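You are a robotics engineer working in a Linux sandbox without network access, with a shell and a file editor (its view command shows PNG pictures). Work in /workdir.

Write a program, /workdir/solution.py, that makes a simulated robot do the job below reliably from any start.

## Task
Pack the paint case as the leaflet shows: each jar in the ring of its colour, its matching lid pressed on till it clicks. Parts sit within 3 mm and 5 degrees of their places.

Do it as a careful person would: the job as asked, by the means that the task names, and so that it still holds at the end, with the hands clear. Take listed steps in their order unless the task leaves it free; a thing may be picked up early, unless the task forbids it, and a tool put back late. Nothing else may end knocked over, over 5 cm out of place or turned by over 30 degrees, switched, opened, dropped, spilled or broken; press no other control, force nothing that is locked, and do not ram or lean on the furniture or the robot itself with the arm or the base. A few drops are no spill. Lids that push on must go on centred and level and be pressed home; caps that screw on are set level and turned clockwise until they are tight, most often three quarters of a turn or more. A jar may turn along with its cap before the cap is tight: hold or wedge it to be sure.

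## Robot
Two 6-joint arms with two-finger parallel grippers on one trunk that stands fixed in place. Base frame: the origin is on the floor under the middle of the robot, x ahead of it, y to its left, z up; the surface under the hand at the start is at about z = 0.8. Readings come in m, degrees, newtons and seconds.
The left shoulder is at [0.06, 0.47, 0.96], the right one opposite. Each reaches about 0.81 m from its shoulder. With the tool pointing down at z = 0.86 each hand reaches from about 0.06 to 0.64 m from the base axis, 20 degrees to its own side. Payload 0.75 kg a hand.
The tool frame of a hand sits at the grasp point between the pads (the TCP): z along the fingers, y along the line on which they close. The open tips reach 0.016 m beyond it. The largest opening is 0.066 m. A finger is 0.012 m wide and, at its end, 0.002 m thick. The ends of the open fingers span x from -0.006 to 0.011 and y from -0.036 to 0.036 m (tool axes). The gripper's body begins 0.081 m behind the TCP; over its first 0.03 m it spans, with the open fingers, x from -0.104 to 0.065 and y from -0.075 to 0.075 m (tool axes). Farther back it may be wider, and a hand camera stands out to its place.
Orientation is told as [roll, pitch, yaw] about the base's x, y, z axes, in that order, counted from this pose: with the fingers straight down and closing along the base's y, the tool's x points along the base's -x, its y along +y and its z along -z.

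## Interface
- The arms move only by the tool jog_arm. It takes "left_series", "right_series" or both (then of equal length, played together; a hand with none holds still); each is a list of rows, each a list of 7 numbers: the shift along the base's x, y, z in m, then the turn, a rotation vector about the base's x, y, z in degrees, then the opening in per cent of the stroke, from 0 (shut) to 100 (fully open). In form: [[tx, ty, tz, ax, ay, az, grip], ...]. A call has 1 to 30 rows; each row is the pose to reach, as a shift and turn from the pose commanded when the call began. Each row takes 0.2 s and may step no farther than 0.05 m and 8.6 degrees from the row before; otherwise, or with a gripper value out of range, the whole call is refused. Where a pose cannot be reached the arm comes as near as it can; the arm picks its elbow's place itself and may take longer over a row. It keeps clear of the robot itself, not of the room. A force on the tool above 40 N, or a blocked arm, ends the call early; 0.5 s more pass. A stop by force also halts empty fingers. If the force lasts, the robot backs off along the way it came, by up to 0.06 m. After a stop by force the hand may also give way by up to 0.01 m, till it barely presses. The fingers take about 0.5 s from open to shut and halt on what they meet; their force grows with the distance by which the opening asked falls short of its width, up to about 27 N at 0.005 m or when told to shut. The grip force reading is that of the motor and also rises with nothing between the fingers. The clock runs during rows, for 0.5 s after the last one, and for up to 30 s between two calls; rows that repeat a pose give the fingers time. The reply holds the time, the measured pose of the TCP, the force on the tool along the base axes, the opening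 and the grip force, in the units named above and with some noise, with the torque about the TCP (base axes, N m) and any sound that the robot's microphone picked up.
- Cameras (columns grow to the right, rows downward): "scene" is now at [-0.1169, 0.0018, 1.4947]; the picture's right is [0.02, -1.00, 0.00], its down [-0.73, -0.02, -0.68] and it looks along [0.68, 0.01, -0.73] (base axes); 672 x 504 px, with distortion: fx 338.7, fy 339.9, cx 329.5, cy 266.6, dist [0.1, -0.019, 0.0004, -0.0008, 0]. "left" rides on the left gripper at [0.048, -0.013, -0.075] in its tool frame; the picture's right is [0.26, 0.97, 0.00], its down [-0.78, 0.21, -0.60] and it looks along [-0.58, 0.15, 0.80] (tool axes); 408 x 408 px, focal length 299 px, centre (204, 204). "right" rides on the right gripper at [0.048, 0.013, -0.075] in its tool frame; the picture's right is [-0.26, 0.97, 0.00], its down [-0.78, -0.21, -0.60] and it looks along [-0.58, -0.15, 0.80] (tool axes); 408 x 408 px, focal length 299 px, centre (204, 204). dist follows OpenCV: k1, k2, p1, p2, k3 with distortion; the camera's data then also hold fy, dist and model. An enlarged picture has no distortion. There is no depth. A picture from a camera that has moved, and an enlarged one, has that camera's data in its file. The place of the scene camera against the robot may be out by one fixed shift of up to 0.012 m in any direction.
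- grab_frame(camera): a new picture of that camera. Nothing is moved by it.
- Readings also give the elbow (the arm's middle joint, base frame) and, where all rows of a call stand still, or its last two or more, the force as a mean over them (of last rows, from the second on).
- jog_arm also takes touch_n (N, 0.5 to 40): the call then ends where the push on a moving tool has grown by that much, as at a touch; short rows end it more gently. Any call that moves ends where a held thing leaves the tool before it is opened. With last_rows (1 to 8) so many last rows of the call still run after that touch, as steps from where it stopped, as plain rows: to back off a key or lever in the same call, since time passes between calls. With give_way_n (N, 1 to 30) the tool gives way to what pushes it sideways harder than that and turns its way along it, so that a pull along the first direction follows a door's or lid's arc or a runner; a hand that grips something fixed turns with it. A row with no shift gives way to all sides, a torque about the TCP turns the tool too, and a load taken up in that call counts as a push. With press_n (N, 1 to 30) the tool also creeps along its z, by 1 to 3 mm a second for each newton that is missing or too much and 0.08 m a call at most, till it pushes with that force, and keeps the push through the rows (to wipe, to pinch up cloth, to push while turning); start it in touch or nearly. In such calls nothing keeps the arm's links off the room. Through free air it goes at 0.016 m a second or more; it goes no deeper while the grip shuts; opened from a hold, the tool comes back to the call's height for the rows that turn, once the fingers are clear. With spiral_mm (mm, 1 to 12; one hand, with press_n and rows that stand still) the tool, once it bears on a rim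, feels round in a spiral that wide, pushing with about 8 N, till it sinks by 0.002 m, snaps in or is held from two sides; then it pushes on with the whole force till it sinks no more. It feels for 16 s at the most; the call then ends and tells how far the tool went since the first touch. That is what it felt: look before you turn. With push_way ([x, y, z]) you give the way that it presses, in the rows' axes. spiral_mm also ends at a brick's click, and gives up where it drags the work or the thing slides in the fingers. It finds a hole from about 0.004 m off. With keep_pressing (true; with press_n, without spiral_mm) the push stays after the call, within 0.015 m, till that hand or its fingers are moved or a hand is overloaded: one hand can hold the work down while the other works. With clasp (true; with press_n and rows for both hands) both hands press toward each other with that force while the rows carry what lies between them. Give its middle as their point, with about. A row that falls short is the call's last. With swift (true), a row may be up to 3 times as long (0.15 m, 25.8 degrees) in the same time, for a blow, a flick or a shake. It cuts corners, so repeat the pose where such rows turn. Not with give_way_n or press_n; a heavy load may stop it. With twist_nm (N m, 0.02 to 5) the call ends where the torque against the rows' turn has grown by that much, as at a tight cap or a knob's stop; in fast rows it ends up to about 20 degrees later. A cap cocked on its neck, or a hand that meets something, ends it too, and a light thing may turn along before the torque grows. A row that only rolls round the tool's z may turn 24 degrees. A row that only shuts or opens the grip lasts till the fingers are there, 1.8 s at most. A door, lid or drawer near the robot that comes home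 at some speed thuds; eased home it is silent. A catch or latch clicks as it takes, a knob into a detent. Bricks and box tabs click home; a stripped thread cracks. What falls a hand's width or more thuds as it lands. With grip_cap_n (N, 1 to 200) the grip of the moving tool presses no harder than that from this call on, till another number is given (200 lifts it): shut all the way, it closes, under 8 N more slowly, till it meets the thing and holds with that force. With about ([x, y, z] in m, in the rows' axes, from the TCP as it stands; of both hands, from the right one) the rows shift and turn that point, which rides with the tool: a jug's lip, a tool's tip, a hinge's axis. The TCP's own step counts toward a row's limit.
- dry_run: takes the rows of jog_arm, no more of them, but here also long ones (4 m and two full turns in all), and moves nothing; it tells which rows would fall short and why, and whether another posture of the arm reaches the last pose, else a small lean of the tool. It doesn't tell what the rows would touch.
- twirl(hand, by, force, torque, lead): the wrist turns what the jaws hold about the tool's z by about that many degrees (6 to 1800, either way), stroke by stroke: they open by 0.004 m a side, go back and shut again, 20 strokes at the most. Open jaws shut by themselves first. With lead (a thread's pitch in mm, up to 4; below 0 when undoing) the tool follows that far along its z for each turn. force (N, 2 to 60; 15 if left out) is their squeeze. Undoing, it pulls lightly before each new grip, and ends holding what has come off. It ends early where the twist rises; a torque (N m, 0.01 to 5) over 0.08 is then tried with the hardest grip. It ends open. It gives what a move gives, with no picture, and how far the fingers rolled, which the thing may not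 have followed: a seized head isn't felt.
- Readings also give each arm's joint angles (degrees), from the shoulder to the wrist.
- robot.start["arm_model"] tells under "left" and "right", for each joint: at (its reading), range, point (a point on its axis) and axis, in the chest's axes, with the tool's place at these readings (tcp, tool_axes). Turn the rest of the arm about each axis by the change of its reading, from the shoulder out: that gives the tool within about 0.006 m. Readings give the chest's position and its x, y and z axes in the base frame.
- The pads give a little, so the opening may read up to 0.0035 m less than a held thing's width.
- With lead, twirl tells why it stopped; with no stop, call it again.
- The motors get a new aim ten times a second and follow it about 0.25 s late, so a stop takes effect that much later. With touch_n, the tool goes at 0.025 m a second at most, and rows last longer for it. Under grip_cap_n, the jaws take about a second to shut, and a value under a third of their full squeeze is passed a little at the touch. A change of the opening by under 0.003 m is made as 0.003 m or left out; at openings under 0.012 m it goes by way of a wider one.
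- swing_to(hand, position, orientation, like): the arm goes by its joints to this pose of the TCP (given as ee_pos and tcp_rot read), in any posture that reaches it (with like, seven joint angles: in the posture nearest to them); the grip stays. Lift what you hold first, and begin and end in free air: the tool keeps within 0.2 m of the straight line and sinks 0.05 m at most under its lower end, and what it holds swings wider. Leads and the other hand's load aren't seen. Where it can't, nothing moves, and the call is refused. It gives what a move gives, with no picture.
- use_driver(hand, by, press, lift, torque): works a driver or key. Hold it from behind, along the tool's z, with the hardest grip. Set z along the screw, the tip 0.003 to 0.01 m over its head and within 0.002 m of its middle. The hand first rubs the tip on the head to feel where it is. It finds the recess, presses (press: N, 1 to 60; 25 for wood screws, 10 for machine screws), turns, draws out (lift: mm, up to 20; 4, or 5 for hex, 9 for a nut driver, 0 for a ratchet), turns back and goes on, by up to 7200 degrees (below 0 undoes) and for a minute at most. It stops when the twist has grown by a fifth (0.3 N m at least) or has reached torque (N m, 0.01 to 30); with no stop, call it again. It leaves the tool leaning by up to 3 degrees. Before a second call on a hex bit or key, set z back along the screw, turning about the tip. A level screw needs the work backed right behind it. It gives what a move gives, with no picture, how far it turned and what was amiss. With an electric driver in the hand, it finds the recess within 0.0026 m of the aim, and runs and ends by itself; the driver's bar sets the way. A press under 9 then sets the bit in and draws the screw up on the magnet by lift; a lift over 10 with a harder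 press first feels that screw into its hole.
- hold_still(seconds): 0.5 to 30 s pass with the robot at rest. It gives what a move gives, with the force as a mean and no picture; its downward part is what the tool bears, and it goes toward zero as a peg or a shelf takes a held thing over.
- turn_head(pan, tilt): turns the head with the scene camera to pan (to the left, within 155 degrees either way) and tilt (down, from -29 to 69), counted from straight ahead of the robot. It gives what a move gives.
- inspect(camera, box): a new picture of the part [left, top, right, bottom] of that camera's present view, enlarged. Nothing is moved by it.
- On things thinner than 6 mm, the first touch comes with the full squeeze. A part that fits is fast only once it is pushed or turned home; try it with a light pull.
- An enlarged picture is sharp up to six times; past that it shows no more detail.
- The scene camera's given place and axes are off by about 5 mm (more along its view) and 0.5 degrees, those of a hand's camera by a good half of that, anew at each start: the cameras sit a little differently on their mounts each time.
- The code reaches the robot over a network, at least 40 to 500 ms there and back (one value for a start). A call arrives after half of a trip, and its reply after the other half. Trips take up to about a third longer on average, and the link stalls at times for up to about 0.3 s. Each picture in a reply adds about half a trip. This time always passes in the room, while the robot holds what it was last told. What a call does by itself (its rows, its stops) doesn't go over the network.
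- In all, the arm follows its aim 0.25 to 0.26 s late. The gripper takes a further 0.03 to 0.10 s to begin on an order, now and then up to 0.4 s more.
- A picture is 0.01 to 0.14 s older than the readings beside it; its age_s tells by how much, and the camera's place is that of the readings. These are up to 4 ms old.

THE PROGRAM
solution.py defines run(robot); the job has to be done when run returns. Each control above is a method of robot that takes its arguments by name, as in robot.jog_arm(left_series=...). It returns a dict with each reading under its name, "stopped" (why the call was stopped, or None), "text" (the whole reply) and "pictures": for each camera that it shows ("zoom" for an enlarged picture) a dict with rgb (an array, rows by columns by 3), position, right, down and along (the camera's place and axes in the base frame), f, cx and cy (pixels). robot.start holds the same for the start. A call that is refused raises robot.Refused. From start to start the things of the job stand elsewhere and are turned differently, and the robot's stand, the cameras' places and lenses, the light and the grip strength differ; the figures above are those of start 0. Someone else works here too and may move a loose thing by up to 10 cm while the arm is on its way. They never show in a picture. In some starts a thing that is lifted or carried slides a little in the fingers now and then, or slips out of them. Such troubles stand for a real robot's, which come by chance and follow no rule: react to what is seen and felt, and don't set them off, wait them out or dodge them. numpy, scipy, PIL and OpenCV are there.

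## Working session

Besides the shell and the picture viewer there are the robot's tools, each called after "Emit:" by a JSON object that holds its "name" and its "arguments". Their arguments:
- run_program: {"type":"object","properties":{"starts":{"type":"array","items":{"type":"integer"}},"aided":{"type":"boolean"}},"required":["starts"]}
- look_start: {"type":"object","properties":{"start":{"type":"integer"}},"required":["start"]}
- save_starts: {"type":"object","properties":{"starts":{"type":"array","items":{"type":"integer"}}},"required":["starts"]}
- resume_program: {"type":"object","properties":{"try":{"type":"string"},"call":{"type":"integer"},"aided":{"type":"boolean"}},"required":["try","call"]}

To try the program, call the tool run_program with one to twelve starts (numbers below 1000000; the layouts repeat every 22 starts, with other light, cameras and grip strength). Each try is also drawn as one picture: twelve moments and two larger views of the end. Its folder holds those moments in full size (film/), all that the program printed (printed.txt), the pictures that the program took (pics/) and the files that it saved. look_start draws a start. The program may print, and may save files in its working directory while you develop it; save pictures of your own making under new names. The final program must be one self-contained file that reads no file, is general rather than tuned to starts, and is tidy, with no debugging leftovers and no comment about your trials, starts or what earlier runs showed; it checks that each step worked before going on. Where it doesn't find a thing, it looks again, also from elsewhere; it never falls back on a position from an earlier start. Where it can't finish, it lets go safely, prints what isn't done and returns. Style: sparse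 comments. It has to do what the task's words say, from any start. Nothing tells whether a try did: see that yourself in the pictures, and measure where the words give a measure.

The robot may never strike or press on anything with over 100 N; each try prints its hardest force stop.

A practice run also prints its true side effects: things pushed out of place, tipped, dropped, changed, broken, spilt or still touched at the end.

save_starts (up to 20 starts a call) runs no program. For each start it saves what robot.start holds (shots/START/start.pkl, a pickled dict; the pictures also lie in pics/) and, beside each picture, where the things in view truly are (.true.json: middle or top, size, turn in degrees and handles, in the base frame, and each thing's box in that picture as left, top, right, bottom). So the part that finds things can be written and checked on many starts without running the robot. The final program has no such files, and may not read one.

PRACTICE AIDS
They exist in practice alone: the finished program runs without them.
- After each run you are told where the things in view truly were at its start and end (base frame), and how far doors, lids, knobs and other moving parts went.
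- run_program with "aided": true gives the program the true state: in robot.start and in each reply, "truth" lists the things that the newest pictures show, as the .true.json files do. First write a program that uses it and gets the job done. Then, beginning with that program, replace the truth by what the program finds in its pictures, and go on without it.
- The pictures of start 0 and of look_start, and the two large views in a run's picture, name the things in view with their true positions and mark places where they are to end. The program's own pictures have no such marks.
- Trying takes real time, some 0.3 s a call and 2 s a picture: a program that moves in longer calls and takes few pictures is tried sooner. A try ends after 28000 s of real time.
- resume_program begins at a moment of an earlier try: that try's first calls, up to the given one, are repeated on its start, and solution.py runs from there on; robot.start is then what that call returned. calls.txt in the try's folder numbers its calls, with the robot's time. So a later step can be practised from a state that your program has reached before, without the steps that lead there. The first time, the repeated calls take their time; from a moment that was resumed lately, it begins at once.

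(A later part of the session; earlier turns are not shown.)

```bash
cd /workdir; cat dev/lg.sh; dev/lg.sh 027_start324 | cut -c1-190 | head -300
```

```text
#!/bin/bash
# lg.sh RUN : compact log
grep -v -E "^  \[[0-9]+\] (ready|press |ends)" /workdir/runs/$1/log.txt | python3 -c "
import sys,re
out=[]
for l in sys.stdin:
    l=l.rstrip(); m=re.match(r'\s*\[(\d+)\] (\w+) (.*)',l)
    if m and m[2]=='fetch':
        k=re.match(r'(.*?) (left|right) cost (\S+) lean (\S+) pinch \[(.*?)\] tilt (\d+) stops (\d+)',m[3]); out.append(f'\n[{m[1]}] {k[1]} {k[2][0]} c{k[3]} l{k[4]} t{k[6]}'+(f' s{k[7]}' if k[7]!='1' else ''))
    elif m and m[2]=='deliver':
        k=re.search(r'cost (\S+) stop (\d+)',m[3]); out.append(f' >c{k[1]}'+(f' RELAY' if k[2]!='0' else ''))
    elif m and m[2]=='peck': out.append('x' if 'STUCK' in l else '.')
    elif m and m[2]=='review': pass
    elif m and m[2]=='sunk': out.append('_')
    elif m and m[2]=='grasp': out.append(' g')
    elif m and m[2] in('placed','pressed'): out.append(' '+m[2][:3]+' '+re.sub(r'\s+',' ',l[l.find('true@')+8:]) if 'true@' in l else ' '+m[2][:3])
    elif 'LOST' in l: out.append(f' L({m[2][0]}:{m[3].split(\" share\")[0]})')
    elif l.startswith('  search'): out.append(' S:'+l[9:60])
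    else: out.append('\n  !! '+l[:150])
print(''.join(out))"
 S:r cup [(0.66, 20, (259, -347)), (0.66, 20, (259, -3 S:l red jar [(0.72, 47, (496, 383)), (0.72, 47, (496, S:l white lid [(0.72, 26, (273, 364)), (0.71, 35, (27
[29] pale divider r c0.1 l0 t0 g >c0.0._ pla [ 0.02 -0.38 -0. ] tilt 0
[57] dark divider r c0.1 l0 t1 L(r:dark divider)
  !! the dark divider is not where it was S:s dark divider [(0.87, 1, (456, -387)), (0.86, 1, ( S:r dark divider [(0.76, 1, (447, -386)), (0.76, 1, (
[73] dark divider r c0.1 l0 t1 g >c0.0..._ pla  [ 0.07 -0.39 -0. ] tilt 0
[105] muller r c0.0 l0 t1 L(r:bottle) g >c0.0._ pla  [ 0.41 0.09 -0.55] tilt 0
[131] bottle r c0.0 l0 t1 g >c0.0.___ pla  [ 2.42 0.21 -0.1 ] tilt 0
[165] bottle r c0.0 l0 t0 g >c0.0.__ pla  [ 2.43 -0.79 -0.1 ] tilt 0
[195] cup r c0.1 l8 t15 g >c0.0._ pla  [0.62 0.09 0.5 ] tilt 0
[220] soap r c0.0 l0 t1 g >c0.0._ pla  [ 0.63 0.17 -0. ] tilt 0
[251] yellow jar l c0.3 l8 t0 g >c0.2._ pla  [ 0.43 -0.07 -0. ] tilt 0
[275] green jar l c0.0 l0 t0 g >c0.0._ pla  [-0.46 -0.11 -0. ] tilt 0
[299] white jar l c0.0 l0 t0 L(l:white jar)
  !! the white jar is not where it was S:s white jar [(0.59, 1, (330, 356)), (0.57, 23, (346 S:l white jar [(0.57, 21, (350, 363)), (0.57, 1, (330
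[313] white jar l c0.3 l8 t23 g L(l:white jar) >c0.1 L(l:white jar) L(s:white jar)
  !! the white jar is not to be seen >c0.1 L(l:white jar) L(l:white jar)
  !! the white jar is not to be seen >c0.3.
  !! the white jar is caught on the way down >c0.0._ pla  [ 1.41 0.94 -0. ] tilt 0
[381] blue jar l c0.1 l0 t1 g >c0.1._ pla  [-0.45 -0.09 -0. ] tilt 0
[405] black jar l c0.3 l16 t1 g >c0.1x._ pla  [-0.44 -0.08 -0. ] tilt 0
[443] red jar l c5.5 l48 t49 s136 g >c2.6xxxxxxxxxxxx
  !! the red jar does not go in >c5.2 RELAY_
[529] red jar l c0.8 l24 t0 g >c0.3x._ pla  [ 1.44 -0.04 -0. ] tilt 0
[557] yellow lid l c0.5 l8 t6 g >c0.2. pla  [0.35 0.49 1.7 ] tilt 0 pre  [ 0.33 0.48 -0.3 ] tilt 0
[596] white lid l c0.8 l16 t22 g >c0.2 L(s:white lid) L(l:white lid) L(s:white jar) L(s:white lid)
  !! the white lid is not to be seen >c0.2 L(l:white lid) L(s:white jar) L(s:white lid)
  !! the white lid is not to be seen >c0.2 L(l:white lid) L(s:white jar) L(s:white lid)
  !! the white lid is not to be seen >c0.2 L(s:white lid) L(s:white jar) L(s:white lid). pla  [-0.14 -0.11 1.7 ] tilt 0 pre  [-0.12 -1.11 -0.3 ] tilt 0
[683] red lid l c1.2 l24 t5 g >c0.4. pla  [-0.5 0.72 1.7 ] tilt 0 pre  [ 0.5 0.73 -0.3 ] tilt 0
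[723] green lid l c0.2 l0 t1 g >c0.0. pla
[749] blue lid l c0.3 l0 t5 g >c0.0x. pla pre
[793] black lid l c0.8 l16 t1 g >c0.2x. pla
  !! The case is packed.
  !! END calls 831 t=1603 clock=1363 273276
```

```bash
cd /workdir; grep -n "" runs/027_start324/log.txt | sed -n '/\[299\]/,/\[381\]/p' | cut -c1-220 | head -80; cat dev/mont.py; ls runs/027_start324/pics | wc -l
```

```text
84:  [299] placed green jar [-0.5  -0.73  0.23  0.11 -0.3   0.  ] true@299 [-0.46 -0.11 -0.  ] tilt 0
85:[299] fetch white jar left cost 0.0 lean 0 pinch [ 0.  0. 27.] tilt 0 stops 1 t=707 clock=497
86:   [301] left white jar share 0.04 paint 0.02 d [ 0.53 -0.46  0.66] [0.29 0.62 0.01] mah 0.9 LOST [43.02 44.8  45.75  0.31  0.34  0.36  0.58  0.62  0.65]
87:the white jar is not where it was
88:  search s white jar [(0.59, 1, (330, 356)), (0.57, 23, (346, 367)), (0.55, 17, (339, 362))]
89:  search l white jar [(0.57, 21, (350, 363)), (0.57, 1, (330, 355)), (0.57, 1, (330, 355))]
90:[313] fetch white jar left cost 0.3 lean 8 pinch [ 0.  0. 27.] tilt 23 stops 1 t=728 clock=516
91:  [320] grasp white jar [-0.64  0.18 -0.89 -0.05  0.27 -0.08] lean 14 z 0.8097
92:   [323] left white jar share 0.29 paint 0.52 d [-1.7  -0.57 -0.8 ] [-0.67  0.25 -0.  ] mah 1.4 LOST [ 43.83  95.2  135.62   0.06   0.09   0.27   0.2    0.35   0.55]
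93:  [323] deliver white jar cost 0.1 stop 0 w 34.6 
94:   [326] left white jar share 0.23 paint 0.12 d [-1.75  0.24 -1.35] [-0.61  0.2  -0.01] mah 1.5 LOST [41.07 47.5  61.03  0.14  0.2   0.26  0.15  0.21  0.33]
95:   [327] scene white jar share 0.24 paint 0.25 d [ 1.84 -0.34 -1.  ] [ 0.84 -3.22 -0.  ] mah 1.5 LOST [29.14 30.72 63.37  0.07  0.5   0.57  0.07  0.23  0.34]
96:the white jar is not to be seen
97:  [337] deliver white jar cost 0.1 stop 0 w 34.6 
98:   [340] left white jar share 0.23 paint 0.08 d [-1.47  0.   -1.55] [-0.97 -0.04 -0.01] mah 1.5 LOST [40.23 45.02 60.34  0.14  0.23  0.29  0.14  0.19  0.3 ]
99:   [343] left white jar share 0.25 paint 0.78 d [ 0.32 -0.48  1.26] [-0.04  0.65  0.02] mah 1.0 LOST [ 56.75 133.76 154.69   0.06   0.08   0.15   0.22   0.62   0.75]
100:the white jar is not to be seen
101:  [354] deliver white jar cost 0.3 stop 0 w 34.6 
102:  [361] ready white jar [ 1.08  0.46 19.07  0.01 -0.02  0.  ] lean 5
103:  [362] peck white jar 16 ok [-0.27 -0.72 10.07 -0.06  0.05  0.  ]
104:the white jar is caught on the way down
105:  [366] deliver white jar cost 0.0 stop 0 w 34.6 
106:  [374] ready white jar [-0.43  1.84 17.9   0.08 -0.04  0.  ] lean 16
107:  [375] peck white jar 16 ok [-0.62  0.61 11.61  0.08 -0.04  0.  ]
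108:  [378] sunk white jar [ 0.17 -0.2  -0.88  0.07 -0.04  0.  ] true@378 [ 1.42 -0.06 -0.  ] tilt 0
109:  [381] placed white jar [ 0.73  0.08 -0.32 -0.04 -0.23  0.  ] true@381 [ 1.41  0.94 -0.  ] tilt 0
import sys,pickle,cv2,numpy as np
run=sys.argv[1]; L=pickle.load(open(f'/workdir/runs/{run}/log.pkl','rb'))
ims=[]
for a in sys.argv[2:]:
    lo,hi=(map(int,a.split('-')) if '-' in a else (int(a),int(a)))
    for n in range(lo,hi+1):
        if L[n][0] in('grab_frame','inspect'):
            for k,p in L[n][2]['pictures'].items():
                im=p['rgb'][...,::-1].copy(); im=cv2.resize(im,(int(408*im.shape[1]/im.shape[0]),408)); im=im[:, (im.shape[1]-408)//2:][:,:408].copy()
                cv2.putText(im,f'{n} {k}',(4,16),0,.55,(0,255,255),1); ims.append(im)
ims=ims[:12]; w=min(len(ims),4 if len(ims)>6 else 3)
while len(ims)%w: ims.append(ims[0]*0)
cv2.imwrite('/tmp/m.jpg',np.vstack([np.hstack(ims[i:i+w]) for i in range(0,len(ims),w)]),[1,90])
610
```

View /workdir/runs/027_start324/film.png

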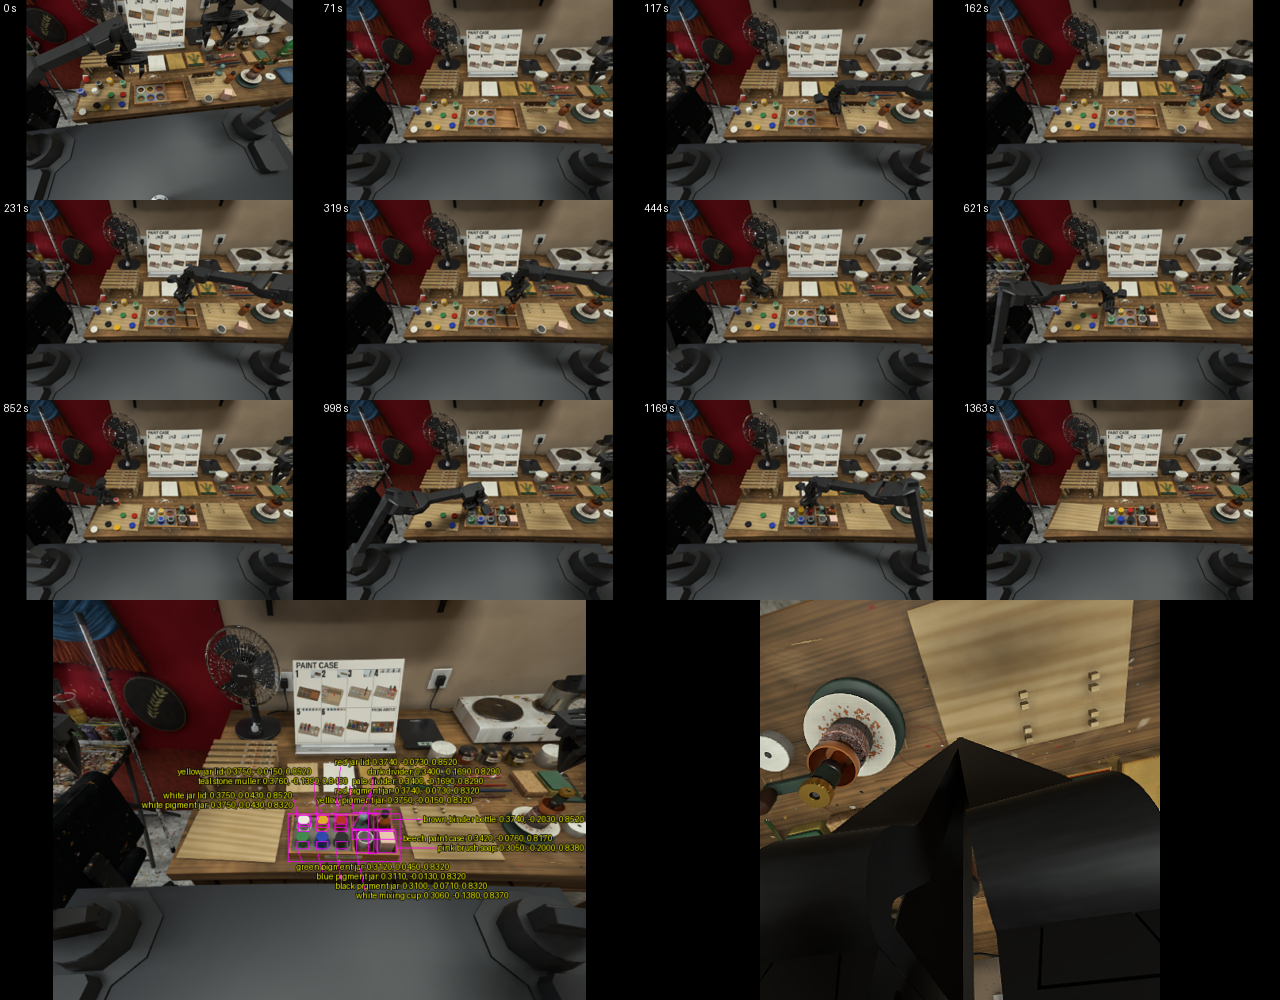

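```bash
cd /workdir; python3 dev/mont.py 027_start324 314-345; grep -n "" runs/027_start324/log.txt | sed -n '/\[596\]/,/\[683\]/p' | cut -c1-220 | head -60
```

```text
177:  [596] pressed yellow lid [-0.5  -0.97  2.06  4.64  0.55  0.  ] true@596 [ 0.33  0.48 -0.3 ] tilt 0
178:[596] fetch white lid left cost 0.8 lean 16 pinch [0. 0. 8.] tilt 22 stops 1 t=1194 clock=967
179:  [604] grasp white lid [-0.23  0.66  1.15  0.05 -0.09  0.02] lean 5 z 0.8089
180:  [607] deliver white lid cost 0.2 stop 0 w 36.9 
181:   [611] scene white lid share 0.42 paint 0.00 d [ 0.16  0.13 -0.12] [ 0.22 -0.4  -0.01] mah 0.9 LOST [34.61 38.51 42.15  0.17  0.19  0.27  0.21  0.26  0.28]
182:   [613] left white lid share 0.46 paint 0.26 d [-0.    0.04  0.16] [ 0.35 -0.22  0.  ] mah 0.6 LOST [38.66 54.17 96.53  0.06  0.12  0.37  0.14  0.21  0.42]
183:   [614] scene white jar share 0.41 paint 0.15 d [-0.1  -0.03  0.1 ] [ 0.05 -0.14  0.01] mah 0.9 LOST [41.99 59.02 71.94  0.05  0.08  0.11  0.19  0.23  0.3 ]
184:   [614] scene white lid share 0.36 paint 0.00 d [ 0.29 -0.02 -0.25] [-0.31 -1.29  0.  ] mah 1.2 LOST [35.85 38.81 42.09  0.17  0.19  0.22  0.21  0.25  0.27]
185:the white lid is not to be seen
186:  [624] deliver white lid cost 0.2 stop 0 w 36.9 
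187:   [627] left white lid share 0.46 paint 0.27 d [0.01 0.   0.13] [ 0.25 -0.4   0.  ] mah 0.5 LOST [36.75 52.18 90.49  0.06  0.15  0.35  0.14  0.21  0.43]
188:   [628] scene white jar share 0.36 paint 0.11 d [0.04 0.02 0.05] [ 0.07 -0.14  0.  ] mah 0.5 LOST [42.52 55.16 69.19  0.05  0.08  0.11  0.18  0.22  0.3 ]
189:   [628] scene white lid share 0.41 paint 0.00 d [ 0.23 -0.17 -0.87] [-0.36 -1.22  0.02] mah 1.4 LOST [35.52 38.84 44.51  0.15  0.17  0.21  0.22  0.25  0.27]
190:the white lid is not to be seen
191:  [638] deliver white lid cost 0.2 stop 0 w 36.9 
192:   [641] left white lid share 0.47 paint 0.27 d [0.02 0.04 0.22] [ 0.21 -0.09  0.  ] mah 0.4 LOST [39.32 51.96 86.95  0.06  0.16  0.34  0.15  0.22  0.42]
193:   [642] scene white jar share 0.45 paint 0.17 d [0.02 0.02 0.08] [ 0.02 -0.1  -0.  ] mah 0.4 LOST [43.52 57.93 70.42  0.05  0.07  0.11  0.18  0.23  0.32]
194:   [642] scene white lid share 0.39 paint 0.00 d [ 0.51 -0.   -0.44] [-0.09 -1.81  0.01] mah 1.2 LOST [35.27 38.31 42.31  0.17  0.18  0.21  0.23  0.25  0.27]
195:the white lid is not to be seen
196:  [652] deliver white lid cost 0.2 stop 0 w 36.9 
197:   [656] scene white lid share 0.43 paint 0.00 d [ 0.17 -0.04 -0.49] [-0.18 -0.44  0.01] mah 0.9 LOST [35.   37.46 44.48  0.15  0.17  0.2   0.23  0.26  0.27]
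198:   [659] scene white jar share 0.42 paint 0.18 d [0.2  0.32 0.34] [-0.11  0.03 -0.05] mah 3.2 LOST [44.4  58.43 73.57  0.05  0.08  0.11  0.18  0.23  0.31]
199:   [659] scene white lid share 0.39 paint 0.00 d [ 0.04 -0.05 -0.2 ] [-0.23  0.16  0.  ] mah 0.6 LOST [34.86 38.57 43.83  0.18  0.19  0.24  0.23  0.25  0.26]
200:  [660] ready white lid [ 0.97 -0.14 12.94 -0.27 -0.09  0.  ] lean 17
201:  [661] peck white lid 9 ok [-0.88 -1.18  3.5   0.11  0.09  0.  ]
202:  [662] press white lid F 3 above 1.7 drift [ 1.09 -0.11 -1.8  -0.38 -0.3   0.15] read [8.1, -14.2, 9.9] False 
203:  [663] press white lid F 7 above 1.5 drift [ 0.69  0.2  -2.   -0.3  -0.24  0.28] read [-0.8, 2.9, 10.0] False 
204:  [664] press white lid F 11 above 1.2 drift [ 0.59  0.32 -2.23 -0.65  0.5   0.24] read [0.0, 3.2, 14.9] False 
205:  [668] placed white lid [-0.31 -0.21  2.22  0.28 -0.43  0.  ] true@668 [-0.14 -0.11  1.7 ] tilt 0
206:  [675] press  F 3 above 3.8 drift [ 0.3  -0.2  -0.1  -0.17 -0.1  -0.  ] read [4.7, -5.2, 10.3] False 
207:  [676] press  F 7 above 3.6 drift [ 0.09 -0.1  -0.3  -0.3  -0.29 -0.01] read [7.9, -11.0, 14.3] False 
208:  [677] press  F 11 above 3.6 drift [-0.4   0.4  -0.3  -0.18 -0.1   0.09] read [-4.9, 5.3, 13.8] False 
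209:  [678] press  F 15 above 3.5 drift [-0.5   0.71 -0.4   0.04  0.14 -0.  ] read [-1.3, 2.3, 18.7] False 
210:  [679] press  F 19 above 2.4 drift [ 0.1   0.4  -1.49  0.19 -0.12 -0.1 ] read [-5.1, 5.5, 21.3] True 
211:  [683] pressed white lid [-0.65 -1.06  0.92  4.03 -2.14  0.  ] true@683 [-0.12 -1.11 -0.3 ] tilt 0
```

View /tmp/m.jpg

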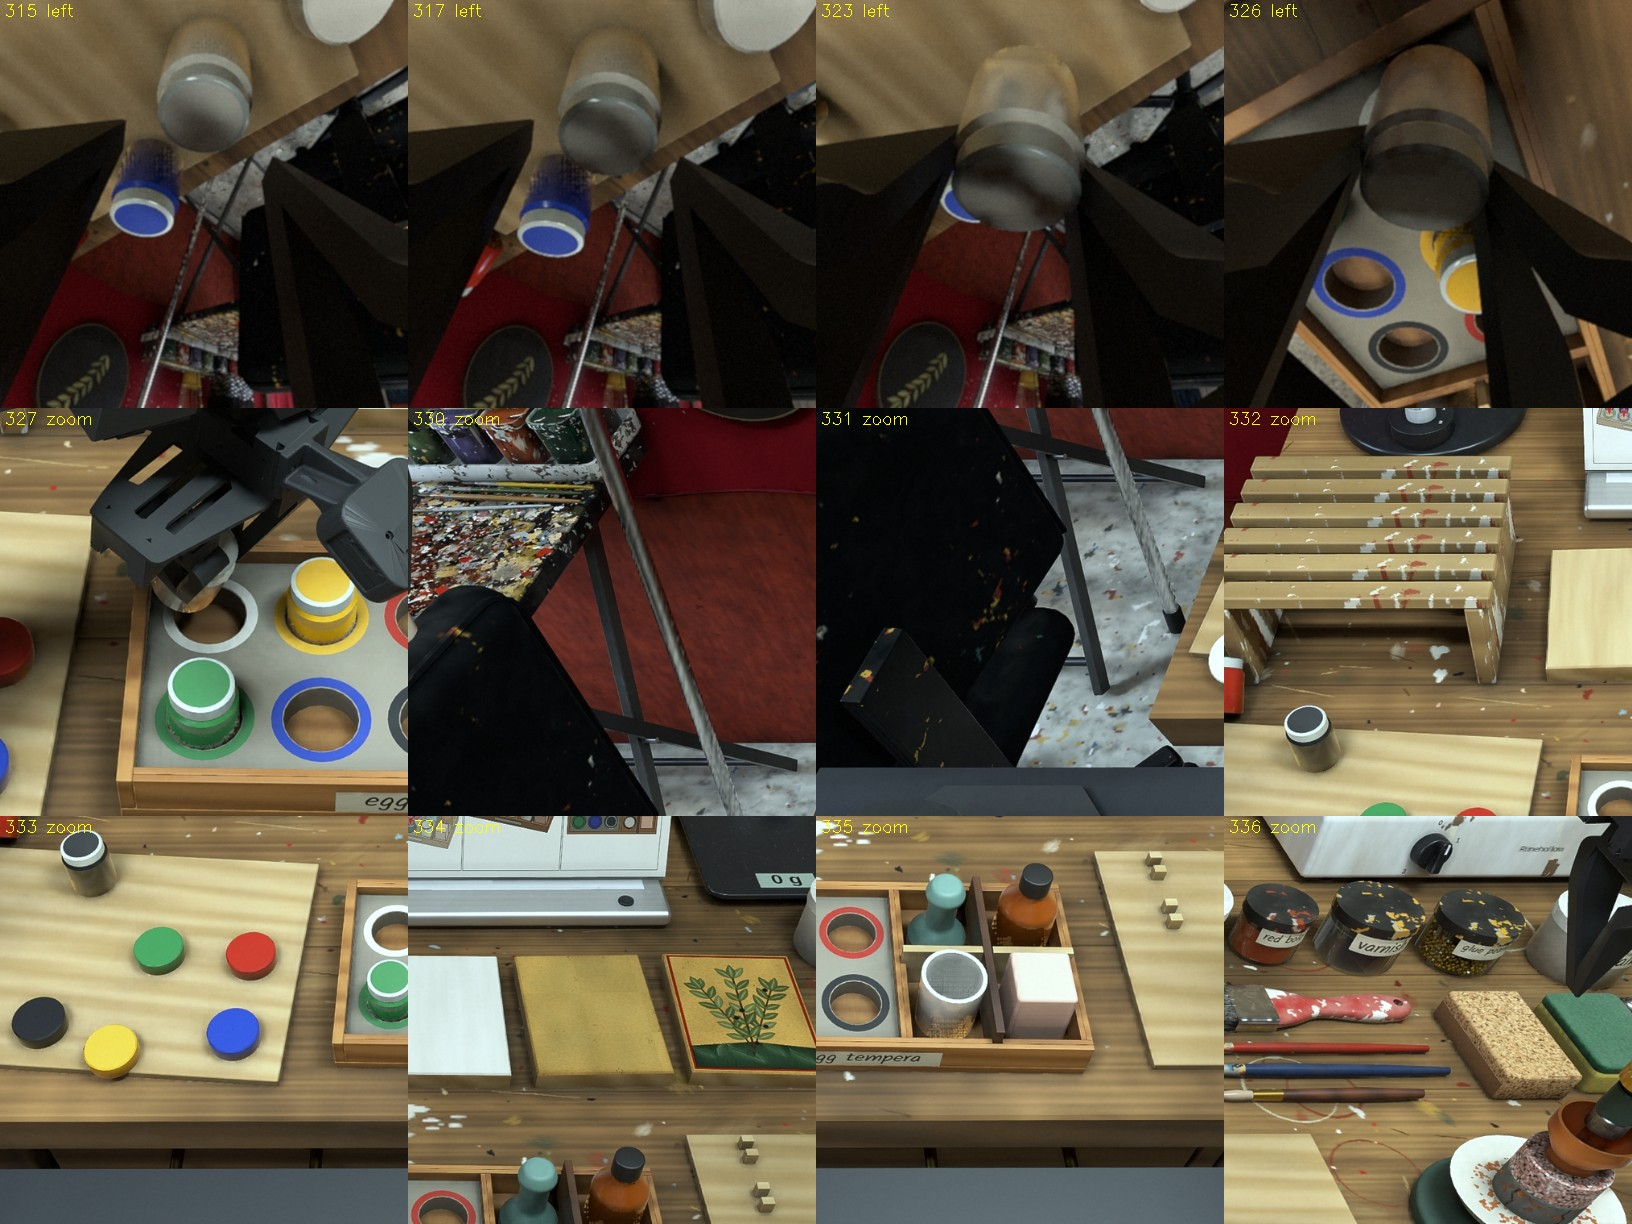

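```bash
cd /workdir; cat src/a_geom.py src/b_shapes.py src/c_models.py
```

```text
"""Packs the paint case: two dividers, four tools, six jars and their lids."""
import copy
import functools
import itertools

import cv2
import numpy as np
from scipy.spatial import ConvexHull

MM = 1e-3
DEG = np.pi / 180
TABLE = 0.8
BOARD = 8 * MM
UP = np.array([0.0, 0.0, 1.0])


class Trouble(Exception):
    """A step did not work; the hands are in a state from which it can be tried again."""


# ---------------------------------------------------------------- poses

def unit(v):
    return v / (np.linalg.norm(v, axis=-1, keepdims=True) + 1e-12)


def rot(v):
    return cv2.Rodrigues(np.asarray(v, float))[0]


def rotvec(R):
    v = np.array([R[2, 1] - R[1, 2], R[0, 2] - R[2, 0], R[1, 0] - R[0, 1]]) / 2
    sine, cosine = np.linalg.norm(v), (np.trace(R) - 1) / 2
    if sine < 1e-6:
        return v if cosine > 0 else cv2.Rodrigues(np.ascontiguousarray(R))[0].ravel()
    return v * np.arctan2(sine, cosine) / sine


def rx(a):
    return rot([a, 0, 0])


def ry(a):
    return rot([0, a, 0])


def rz(a):
    return rot([0, 0, a])


def pose(R=None, p=(0, 0, 0)):
    T = np.eye(4)
    if R is not None:
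        T[:3, :3] = R
    T[:3, 3] = p
    return T


def inv(T):
    return pose(T[:3, :3].T, -T[:3, :3].T @ T[:3, 3])


def carry(T, X):
    return X @ T[:3, :3].T + T[:3, 3]


def twist(d):
    return pose(rot(d[3:]), d[:3])


def untwist(T):
    return np.r_[T[:3, 3], rotvec(T[:3, :3])]


def adjoint(T):
    A = np.zeros((6, 6))
    A[:3, :3] = A[3:, 3:] = T[:3, :3]
    A[:3, 3:] = np.cross(np.eye(3), T[:3, 3]) @ T[:3, :3]
    return A


def shifted(T, d):
    T = T.copy()
    T[..., :3, 3] += d
    return T


def raised(T, dz):
    return shifted(T, UP * dz)


def between(A, B, s):
    turn = rotvec(B[:3, :3] @ A[:3, :3].T)
    return pose(rot(turn * s) @ A[:3, :3], A[:3, 3] + (B[:3, 3] - A[:3, 3]) * s)


def gap(A, B):
    return np.linalg.norm(A[:3, 3] - B[:3, 3]), np.linalg.norm(rotvec(A[:3, :3].T @ B[:3, :3]))


def aligning(a, b):
    """The smallest rotation that takes direction a to direction b."""
    axis = np.cross(a, b)
    return rot(unit(axis) * np.arctan2(np.linalg.norm(axis), a @ b))


def tilt(T):
    return np.arccos(np.clip(T[2, 2], -1, 1))


def heading(v):
    return np.arctan2(v[1], v[0])


def wrap(a):
    return (a + np.pi) % (2 * np.pi) - np.pi


def spread(shift, turn):
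    return np.diag(np.r_[np.broadcast_to(shift, 3), np.broadcast_to(turn, 3)] ** 2)


def ramp(x, lo, hi):
    return np.clip((x - lo) / (hi - lo), 0, 1)


# ---------------------------------------------------------------- colours and shapes

# hue (middle and half width, degrees), saturation and value ranges
PAINTS = {
    'red': (2, 11, .45, 1.2, .14, 1.2), 'yellow': (44, 8, .58, 1.2, .22, 1.2),
    'lemon': (51, 13, .42, 1.2, .30, 1.2), 'green': (132, 28, .32, 1.2, .10, 1.2),
    'blue': (229, 18, .30, 1.2, .12, 1.2), 'white': (0, 200, -1, .20, .37, 1.2),
    'black': (0, 200, -1, .48, -1, .32), 'jet': (0, 200, -1, .48, -1, .32),
    'neck': (0, 200, -1, .22, .26, 1.2), 'grey': (0, 200, -1, .24, .16, .80),
    'teal': (145, 45, .14, .62, .12, 1.2), 'pink': (14, 14, .12, .48, .18, 1.2),
    'amber': (22, 7, .65, 1.2, .15, 1.2), 'walnut': (17, 13, .16, .76, .07, .40),
    'birch': (38, 6, .30, .62, .22, 1.2), 'beech': (28, 7, .46, .88, .13, 1.2),
    'china': (0, 200, -1, .34, .22, 1.2), 'pine': (160, 40, .15, .70, .04, .30),
    'wood': (34, 13, .22, .70, .30, 1.2), 'any': (0, 200, -1, 2, -1, 2),
}
PAINT = {name: i for i, name in enumerate(PAINTS)}
PAINT_TABLE = np.array(list(PAINTS.values()), np.float32)
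OUTSIDE = -1
GREY = np.array([.57, .56, .52])


def likeness(hsv, paint):
    """How well colours fit a paint, from 0 to 1."""
    hue, width, s0, s1, v0, v1 = np.moveaxis(PAINT_TABLE[paint], -1, 0)
    h, s, v = np.moveaxis(hsv, -1, 0)
    off = np.abs((h - hue + 180) % 360 - 180)
    # In glare, a yellow lid turns pale and a black one grey.
    if np.any(glare := paint == PAINT['lemon']):
        s = s + .14 * glare * ramp(h, 42, 47)
    fits = (ramp(off, width + 5, width - 1) * ramp(s, s0 - .10, s0 + .02) * ramp(s, s1 + .10, s1 - .02)
            * ramp(v, v0 - .08, v0 + .02) * ramp(v, v1 + .10, v1 - .02))
    if np.any(glare := paint == PAINT['jet']):
        fits = np.maximum(fits, glare * ramp(s, .3, .2) * ramp(v, .72, .6) * np.where(abs(h - 210) < 50, .8, .4))
    return fits


class Shape:
    """A rigid shape, held as samples of its edges and its skin and as solids that hide things."""

    def __init__(self, pitch=2 * MM, rounding=0.0):
        self.pitch, self.rounding = pitch, rounding
        self.creases, self.patches, self.cones, self.blocks, self.hulls, self.turned = [], [], [], [], [], []

    def add_edge(self, P, along, n1, n2, d1, d2, paint1, paint2, weight):
        cols = [np.broadcast_to(v, P.shape) for v in (P, along, n1, n2, d1, d2)]
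        self.creases.append(np.hstack(cols + [np.tile([PAINT[paint1], PAINT[paint2], weight], (len(P), 1))]))

    def add_skin(self, P, normal, paint, weight=1):
        self.patches.append(np.hstack([P, np.broadcast_to(normal, P.shape),
                                       np.tile([PAINT[paint], weight], (len(P), 1))]))

    def steps(self, length, pitch=None):
        n = max(1, int(round(length / (pitch or self.pitch))))
        return ((np.arange(n) + .5) / n)[:, None]

    def line(self, a, b, n1, n2, paint1, paint2=None, weight=1, convex=True):
        a, b, n1, n2 = (np.array(v, float) for v in (a, b, n1, n2))
        a, b, side = a * MM, b * MM, -1 if convex else 1
        self.add_edge(a + (b - a) * self.steps(np.linalg.norm(b - a)), unit(b - a), n1, n2,
                      side * unit(n2 - n1 * (n1 @ n2)), side * unit(n1 - n2 * (n1 @ n2)),
                      paint1, paint2 or paint1, weight)
        return self

    def block(self, lo, hi, paint=None, edges=False):
        lo, hi, E = np.array(lo, float), np.array(hi, float), np.eye(3)
        inset = self.rounding / MM
        self.blocks.append(((lo + .4 * inset) * MM, (hi - .4 * inset) * MM))
        for i, side in itertools.product(range(3), (0, 1)) if paint else ():
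            j, k = (i + 1) % 3, (i + 2) % 3
            n, base = E[i] * (2 * side - 1), lo + E[i] * (hi - lo) * side
            U, V = np.meshgrid(*(self.steps((hi - lo)[m] * MM, 2.5 * self.pitch) for m in (j, k)))
            self.add_skin((base + (np.outer(U, E[j]) + np.outer(V, E[k])) * (hi - lo)) * MM, n, paint)
            for other in (0, 1) if edges else ():
                n2 = E[j] * (2 * other - 1)
                a = base + E[j] * (hi - lo) * other - (n + n2) * inset
                self.line(a + E[k] * inset, a + E[k] * (hi - lo - inset), n, n2, paint, weight=.3 if inset else 1)
        return self

    def lathe(self, profile, at=(0, 0), solid=True):
        """Profile rows: radius, height, paint and weight of the face that follows, weight of the crease."""
        at = np.r_[at, 0] * MM
        pts = np.array([row[:2] for row in profile], float) * MM
        ways = unit(np.diff(pts, axis=0))
        for i, (r, z) in enumerate(pts[:-1]):
            paint, trust, crease = profile[i][2:]
            if r > 0 and i > 0:
                a = 2 * np.pi * self.steps(2 * np.pi * r)
                out = np.hstack([np.cos(a), np.sin(a), 0 * a])
                (r1, z1), (r2, z2) = ways[i - 1], ways[i]
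                self.add_edge(at + out * r + UP * z, np.cross(UP, out), out * z1 - UP * r1, out * z2 - UP * r2,
                              -out * r1 - UP * z1, out * r2 + UP * z2, profile[i - 1][2], paint, crease)
            length = np.linalg.norm(pts[i + 1] - pts[i])
            rings = pts[i] + (pts[i + 1] - pts[i]) * self.steps(length, 2 * self.pitch)
            for radius, height in rings if paint != 'any' else ():
                a = 2 * np.pi * self.steps(2 * np.pi * radius, 2 * self.pitch)
                out = np.hstack([np.cos(a), np.sin(a), 0 * a])
                self.add_skin(at + out * radius + UP * height, out * ways[i, 1] - UP * ways[i, 0], paint,
                              trust * length / len(rings) / (2 * self.pitch))
            if ways[i, 1] > .15 and solid:
                for radius, height in pts[i] + (pts[i + 1] - pts[i]) * self.steps(length):
                    self.cones.append([radius, height, ways[i, 1], -ways[i, 0], PAINT[paint], trust])
        if solid:
            rising = np.r_[True, np.diff(np.maximum.accumulate(pts[:, 1])) > 0]
            rising = rising | np.r_[rising[1:], False]
            self.turned = pts[rising][1:] + np.outer(np.arange(rising.sum() - 1), [0, 1e-7])
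        return self

    def hull(self, corners):
        self.hulls.append(ConvexHull(np.array(corners) * MM).equations)
        return self

    def done(self):
        self.creases = np.vstack(self.creases)
        self.patches = np.random.default_rng(0).permutation(np.vstack(self.patches + [np.zeros((0, 8))]))
        self.cones = np.array(self.cones).reshape(-1, 6)
        self.cloud = np.vstack([self.creases[:, :3], self.patches[:, :3]])
        self.lo, self.hi = self.cloud.min(0), self.cloud.max(0)
        self.middle, self.radius = (self.lo + self.hi) / 2, np.linalg.norm(self.hi - self.lo) / 2
        self.round = len(self.turned) > 0
        self.paints = np.unique(self.patches[:, 6]).astype(int)
        return self

    def edges(self, eye):
        """Rows of point, tangent, way inward, paint inside, paint outside, weight, step of the normal."""
        P, along, n1, n2, d1, d2 = np.split(self.creases[:, :18], 6, axis=1)
        p1, p2, weight = self.creases[:, 18:].T
        sight = unit(eye - P)
        c1, c2 = (n1 * sight).sum(1), (n2 * sight).sum(1)
        both = (c1 > 0) & (c2 > 0)
        first = np.where(both, c1 > c2, c1 > 0)[:, None]
        if self.rounding:
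            grazing = n1 * abs(c2[:, None]) + n2 * abs(c1[:, None])
            P = P + self.rounding * unit(np.where(both[:, None], n1 + n2, grazing))
        rows = np.column_stack([
            P, along, np.where(first, d1, d2), np.where(first[:, 0], p1, p2),
            np.where(both, np.where(first[:, 0], p2, p1), OUTSIDE), np.where(both, weight, 1),
            np.where(first, n1 - n2, n2 - n1) * both[:, None]])
        rows = rows[((c1 > 0) | (c2 > 0)) & (rows[:, 11] > 0)]
        r, z, nr, nz, paint, trust = self.cones.T
        cosine = (r - nz * (eye[2] - z) / nr) / (np.hypot(eye[0], eye[1]) + 1e-9)
        for side in (1, -1):
            a = heading(eye) + side * np.arccos(np.clip(cosine, -1, 1))
            out = np.c_[np.cos(a), np.sin(a), 0 * a]
            rim = np.column_stack([out * r[:, None] + np.outer(z, UP), np.outer(nr, UP) - out * nz[:, None],
                                   -out * nr[:, None] - np.outer(nz, UP), paint, 0 * a + OUTSIDE, trust, 0 * out])
            rows = np.vstack([rows, rim[abs(cosine) < .98]])
        return rows

    def hides(self, X, eye, slack):
        """Whether the lines from the points X to the eye pass through the shape, grown by -slack."""
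        ray = eye - X
        ray = np.where(abs(ray) < 1e-9, 1e-9, ray)

        def span(lo, hi):
            a, b = (lo + slack - X) / ray, (hi - slack - X) / ray
            return np.maximum(np.minimum(a, b).max(1), 0), np.minimum(np.maximum(a, b).min(1), 1)

        hidden = np.zeros(len(X), bool)
        for lo, hi in self.blocks:
            hidden |= np.less(*span(lo, hi))
        for planes in self.hulls:
            rate = ray @ planes[:, :3].T
            t = -(X @ planes[:, :3].T + planes[:, 3] + slack) / np.where(abs(rate) < 1e-12, 1e-12, rate)
            hidden |= np.where(rate < 0, t, 0).max(1).clip(0) < np.where(rate >= 0, t, 1).min(1)
        if self.round:
            t0, t1 = span(self.lo, self.hi)
            near = np.flatnonzero(t0 < t1)
            t = t0[near, None] + (t1 - t0)[near, None] * np.linspace(0, 1, 24) ** 1.5
            Y = X[near, None] + ray[near, None] * t[..., None]
            limit = np.interp(Y[..., 2], self.turned[:, 1], self.turned[:, 0])
            hidden[near] |= (np.hypot(Y[..., 0], Y[..., 1]) < limit - slack).any(1)
        return hidden


# The case's frame: x along it toward the compartments, y away from its label; in mm.
RIM, FLOOR, INSERT, GROOVE = 35, 9, 24.5, 3.6
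RINGS = {'white': (-120, 32), 'yellow': (-62, 32), 'red': (-4, 32),
         'green': (-120, -32), 'blue': (-62, -32), 'black': (-4, -32)}
BAYS = {'muller': (62, 35), 'bottle': (124, 35), 'cup': (62, -35), 'soap': (124, -35)}
CROSSING = 93


def case_shape():
    s = Shape(2.5 * MM)
    X, Y, Z = np.eye(3)
    for colour, at in RINGS.items():
        s.lathe([(27, INSERT, 'grey', 1, 0), (25, INSERT, colour, 1, 1), (19.2, INSERT, 'any', 0, 0),
                 (18.6, INSERT)], at, solid=False)
    s.block((-160, -75, 0), (160, 75, FLOOR)).block((-152, -67, 0), (26, 67, INSERT))
    s.block((-160, -75, 0), (-152, 75, RIM)).block((26, -67, 0), (30, 67, RIM)).block((156, -75, 0), (160, 75, RIM))
    for v in (-1, 1):
        s.block((-160, min(71 * v, 75 * v), 0), (160, max(71 * v, 75 * v), RIM))
        s.line((-160, 75 * v, RIM), (160, 75 * v, RIM), Z, Y * v, 'beech')
        s.line((160 * v, -75, RIM), (160 * v, 75, RIM), Z, X * v, 'beech')
        s.line((-152, 67 * v, INSERT), (26, 67 * v, INSERT), Z, -Y * v, 'grey', 'beech', .5, convex=False)
        s.line((-150, 67 * v, RIM), (24, 67 * v, RIM), Z, -Y * v, 'beech')
        s.line((-63 + 89 * v, -65, RIM), (-63 + 89 * v, 65, RIM), Z, -X * v, 'beech')
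        for w in (-1, 1):
            s.line((160 * w, 75 * v, 2), (160 * w, 75 * v, RIM), X * w, Y * v, 'beech', weight=.3)
            u0, u1, far = CROSSING + GROOVE * w, CROSSING + 59 * w, 160 if w > 0 else -160
            s.block((min(u0, far), min(67 * v, 71 * v), 0), (max(u0, far), max(67 * v, 71 * v), RIM))
            s.line((u0, 67 * v, RIM), (u1, 67 * v, RIM), Z, -Y * v, 'beech')
            s.line((u0, 67 * v, FLOOR), (u1, 67 * v, FLOOR), Z, -Y * v, 'beech', weight=.5, convex=False)
            s.line((u0, 67 * v, RIM), (u0, 71 * v, RIM), Z, -X * w, 'beech')
            s.line((u0, 67 * v, FLOOR + 2), (u0, 67 * v, RIM), -Y * v, -X * w, 'beech', weight=.5)
            v0, v1, u2 = GROOVE * v, 67 * v, CROSSING + 63 * w
            s.block((min(u1, u2), min(v0, v1), 0), (max(u1, u2), max(v0, v1), RIM))
            s.line((u1, v0, RIM), (u1, v1, RIM), Z, -X * w, 'beech')
            s.line((u1, v0, FLOOR), (u1, v1, FLOOR), Z, -X * w, 'beech', weight=.5, convex=False)
            s.line((u1, v0, RIM), (u2, v0, RIM), Z, -Y * v, 'beech')
            s.line((u1, v0, FLOOR + 2), (u1, v0, RIM), -X * w, -Y * v, 'beech', weight=.5)
    return s.done()


def divider_shape(length, paint, notch_up):
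    s = Shape()
    X, Y, Z = np.eye(3)
    h, t, notch, face = length / 2, 2.82, 3.9, 1 if notch_up else -1
    mouth, back = 20 + 20 * face, 20 - 20 * face
    s.block((-notch, -t, min(20, back)), (notch, t, max(20, back)), paint)
    for u in (-1, 1):
        s.block((min(u * notch, u * h), -t, 0), (max(u * notch, u * h), t, 40), paint)
        s.line((-h, t * u, back), (h, t * u, back), -Z * face, Y * u, paint)
        s.line((-notch, t * u, 20), (notch, t * u, 20), Z * face, Y * u, paint)
        s.line((u * h, -t, back), (u * h, t, back), -Z * face, X * u, paint)
        s.line((u * h, -t, mouth), (u * h, t, mouth), Z * face, X * u, paint)
        s.line((u * notch, -t, mouth), (u * notch, t, mouth), Z * face, -X * u, paint)
        for v in (-1, 1):
            s.line((u * notch, t * v, mouth), (u * h, t * v, mouth), Z * face, Y * v, paint)
            s.line((u * h, t * v, 0), (u * h, t * v, 40), X * u, Y * v, paint, weight=.4)
            s.line((u * notch, t * v, 20), (u * notch, t * v, mouth), -X * u, Y * v, paint, weight=.4)
    return s.done()


def jar_shape(c):
    return Shape().lathe([(0, 0, c, 1, 0), (17, 0, c, .3, 0), (17.9, 1, c, .4, 0), (17.9, 36, c, 1, 0),
                          (16.1, 37.9, 'neck', 1, 1), (16.1, 45.5, 'neck', 1, 0), (15.6, 46, 'neck', 1, 0),
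                          (13.7, 46, c, 1, .3 if c == 'white' else 1), (0, 46)]).done()


def lid_shape(c):
    top = {'yellow': 'lemon', 'black': 'jet'}.get(c, c)
    return Shape().lathe([(0, 0, c, 1, 0), (18.85, 0, c, .4, .5), (18.85, 11.6, c, 1, .1), (18, 12.6, top, 1, .65),
                          (0, 12.6)]).done()


def muller_shape():
    return Shape().lathe([(r, z, 'teal', 1, 0) for r, z in (
        (0, 0), (21.3, 0), (22.6, 1.5), (22.6, 11.4), (11, 26.9), (11, 52.2), (13.8, 57.7), (14.6, 62), (13.7, 66.5),
        (11.5, 70.8), (8, 73.1), (0, 73.1))]).done()


def bottle_shape():
    body = [(0, 0, .5), (20, 0, .3), (21.4, 2, .4), (21.2, 50, 1), (19.9, 54, 1), (15.6, 60, 1), (9, 66, 1)]
    return Shape().lathe([(r, z, 'amber', trust, 0) for r, z, trust in body] + [
        (9, 70, 'black', 1, 0), (10.8, 70, 'black', 1, 1), (10.8, 85.2, 'black', 1, 0), (9.8, 86.2, 'black', 1, 0),
        (0, 86.2)]).done()


def cup_shape():
    return Shape().lathe([(0, 0, 'china', 1, 0), (20.5, 0, 'china', .6, 0), (21.5, 1.5, 'china', .7, 0),
                          (23, 55, 'white', 1, 1), (20, 55, 'any', 1, 1), (19.9, 50)]).done()


def soap_shape():
    return Shape(rounding=2.8 * MM).block((-21, -21, 0), (21, 21, 58), 'pink', edges=True).done()


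def mill_shape():
    return Shape(4 * MM).lathe([(0, 0, 'pine', 1, 0), (64, 0, 'pine', 1, 0), (64, 12, 'pine', 1, 0),
                                (40, 12.1, 'any', 0, 0), (40, 36, 'any', 0, 0), (57.5, 45, 'white', 1, 0),
                                (33, 45.1, 'any', 0, 0), (32, 80, 'any', 0, 0), (28, 80.1, 'any', 0, 0),
                                (28, 112, 'amber', .5, 0), (16, 112.1, 'any', 0, 0), (16, 170, 'any', 0, 0),
                                (0, 170)]).done()


def rack_shape():
    s = Shape(5 * MM)
    for k in range(6):
        s.block((-119, -97 + 34.5 * k, 90), (119, -75.5 + 34.5 * k, 100), 'birch', edges=True)
    for u in (-112, 98):
        s.block((u, -97, 0), (u + 14, 97, 90), 'birch', edges=True)
    return s.done()


# A finger in the tool's frame, y counted from its pad: rows of z, least and most x, least and most y.
FINGER = np.array([(16, -1.2, 8.6, 0, 1.7), (-35, -19.5, 19.5, 4, 23.5)])
KNUCKLE = np.array([(-37, -18, 20, 5, 24), (-45, -20, 26, 6, 28), (-56, -21, 27, 6, 29), (-80, -21, 20, 6, 29)])
HAND = [((-32, -75, -104), (34, 75, -79)), ((34, -26, -98), (66, 26, -70)), ((-112, -24, -140), (-55, 24, -86)),
        ((-55, -26, -215), (34, 26, -104))]
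PINCH, FINGERTIP = np.array([3.7, 0, 11]) * MM, np.array([3.7, 0, 16]) * MM


def corners(rows, side, width):
    return np.array([(x, side * (width / MM / 2 + y), z) for z, *rest in rows for x in rest[:2] for y in rest[2:]])


def finger_shape(width):
    s = Shape()
    for side in (-1, 1):
        s.hull(corners(FINGER, side, width)).hull(corners(KNUCKLE, side, width))
        b, _, a, c, B, D, A, C = corners([FINGER[0], (-35, -19.1, 19.2, 4.8, 22.8)], side, width)
        inward, near, far = np.array([0, -side, 0]), unit(np.cross(A - a, C - a)), unit(np.cross(B - b, D - b))
        near, far, out = near * np.sign(near[0]), -far * np.sign(far[0]), unit(np.cross(C - c, D - c))
        s.line(c, C, near, out * np.sign(out[1]) * side, 'black').line(b, B, far, inward, 'black')
        s.line(a, b, UP, inward, 'black').line(a, c, UP, near, 'black')
    return s.done()


def solid(boxes):
    s = Shape(6 * MM)
    for lo, hi in boxes:
        s.block(lo, hi, 'black', edges=True)
    return s.done()


HAND_SHAPE = solid(HAND)
LINK_SHAPE = solid([((-35, -35, -20), (35, 35, 320))])


def hand_points(width):
    """Points on the outside of the gripper, the fingertips' first."""
    rows = [FINGER[0] + (FINGER[1] - FINGER[0]) * s for s in (0, .1, .22, .36, .52, .74, 1)] + list(KNUCKLE[1:3])
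    rings = [corners([row], side, width) for row in rows for side in (-1, 1)]
    rings += [(ring + ring[[1, 3, 0, 2]]) / 2 for ring in rings[4:]]
    faces = [np.array(list(itertools.product(*(np.linspace(a, b, int((b - a) / 18) + 2) for a, b in zip(lo, hi)))))
             for lo, hi in HAND]
    faces = [f[(f[:, 2] == hi[2]) | ((f[:, 0] == lo[0]) | (f[:, 0] == hi[0])) & (abs(f[:, 1]) == hi[1])]
             for f, (lo, hi) in zip(faces, HAND)]
    return np.vstack(rings + faces) * MM
```

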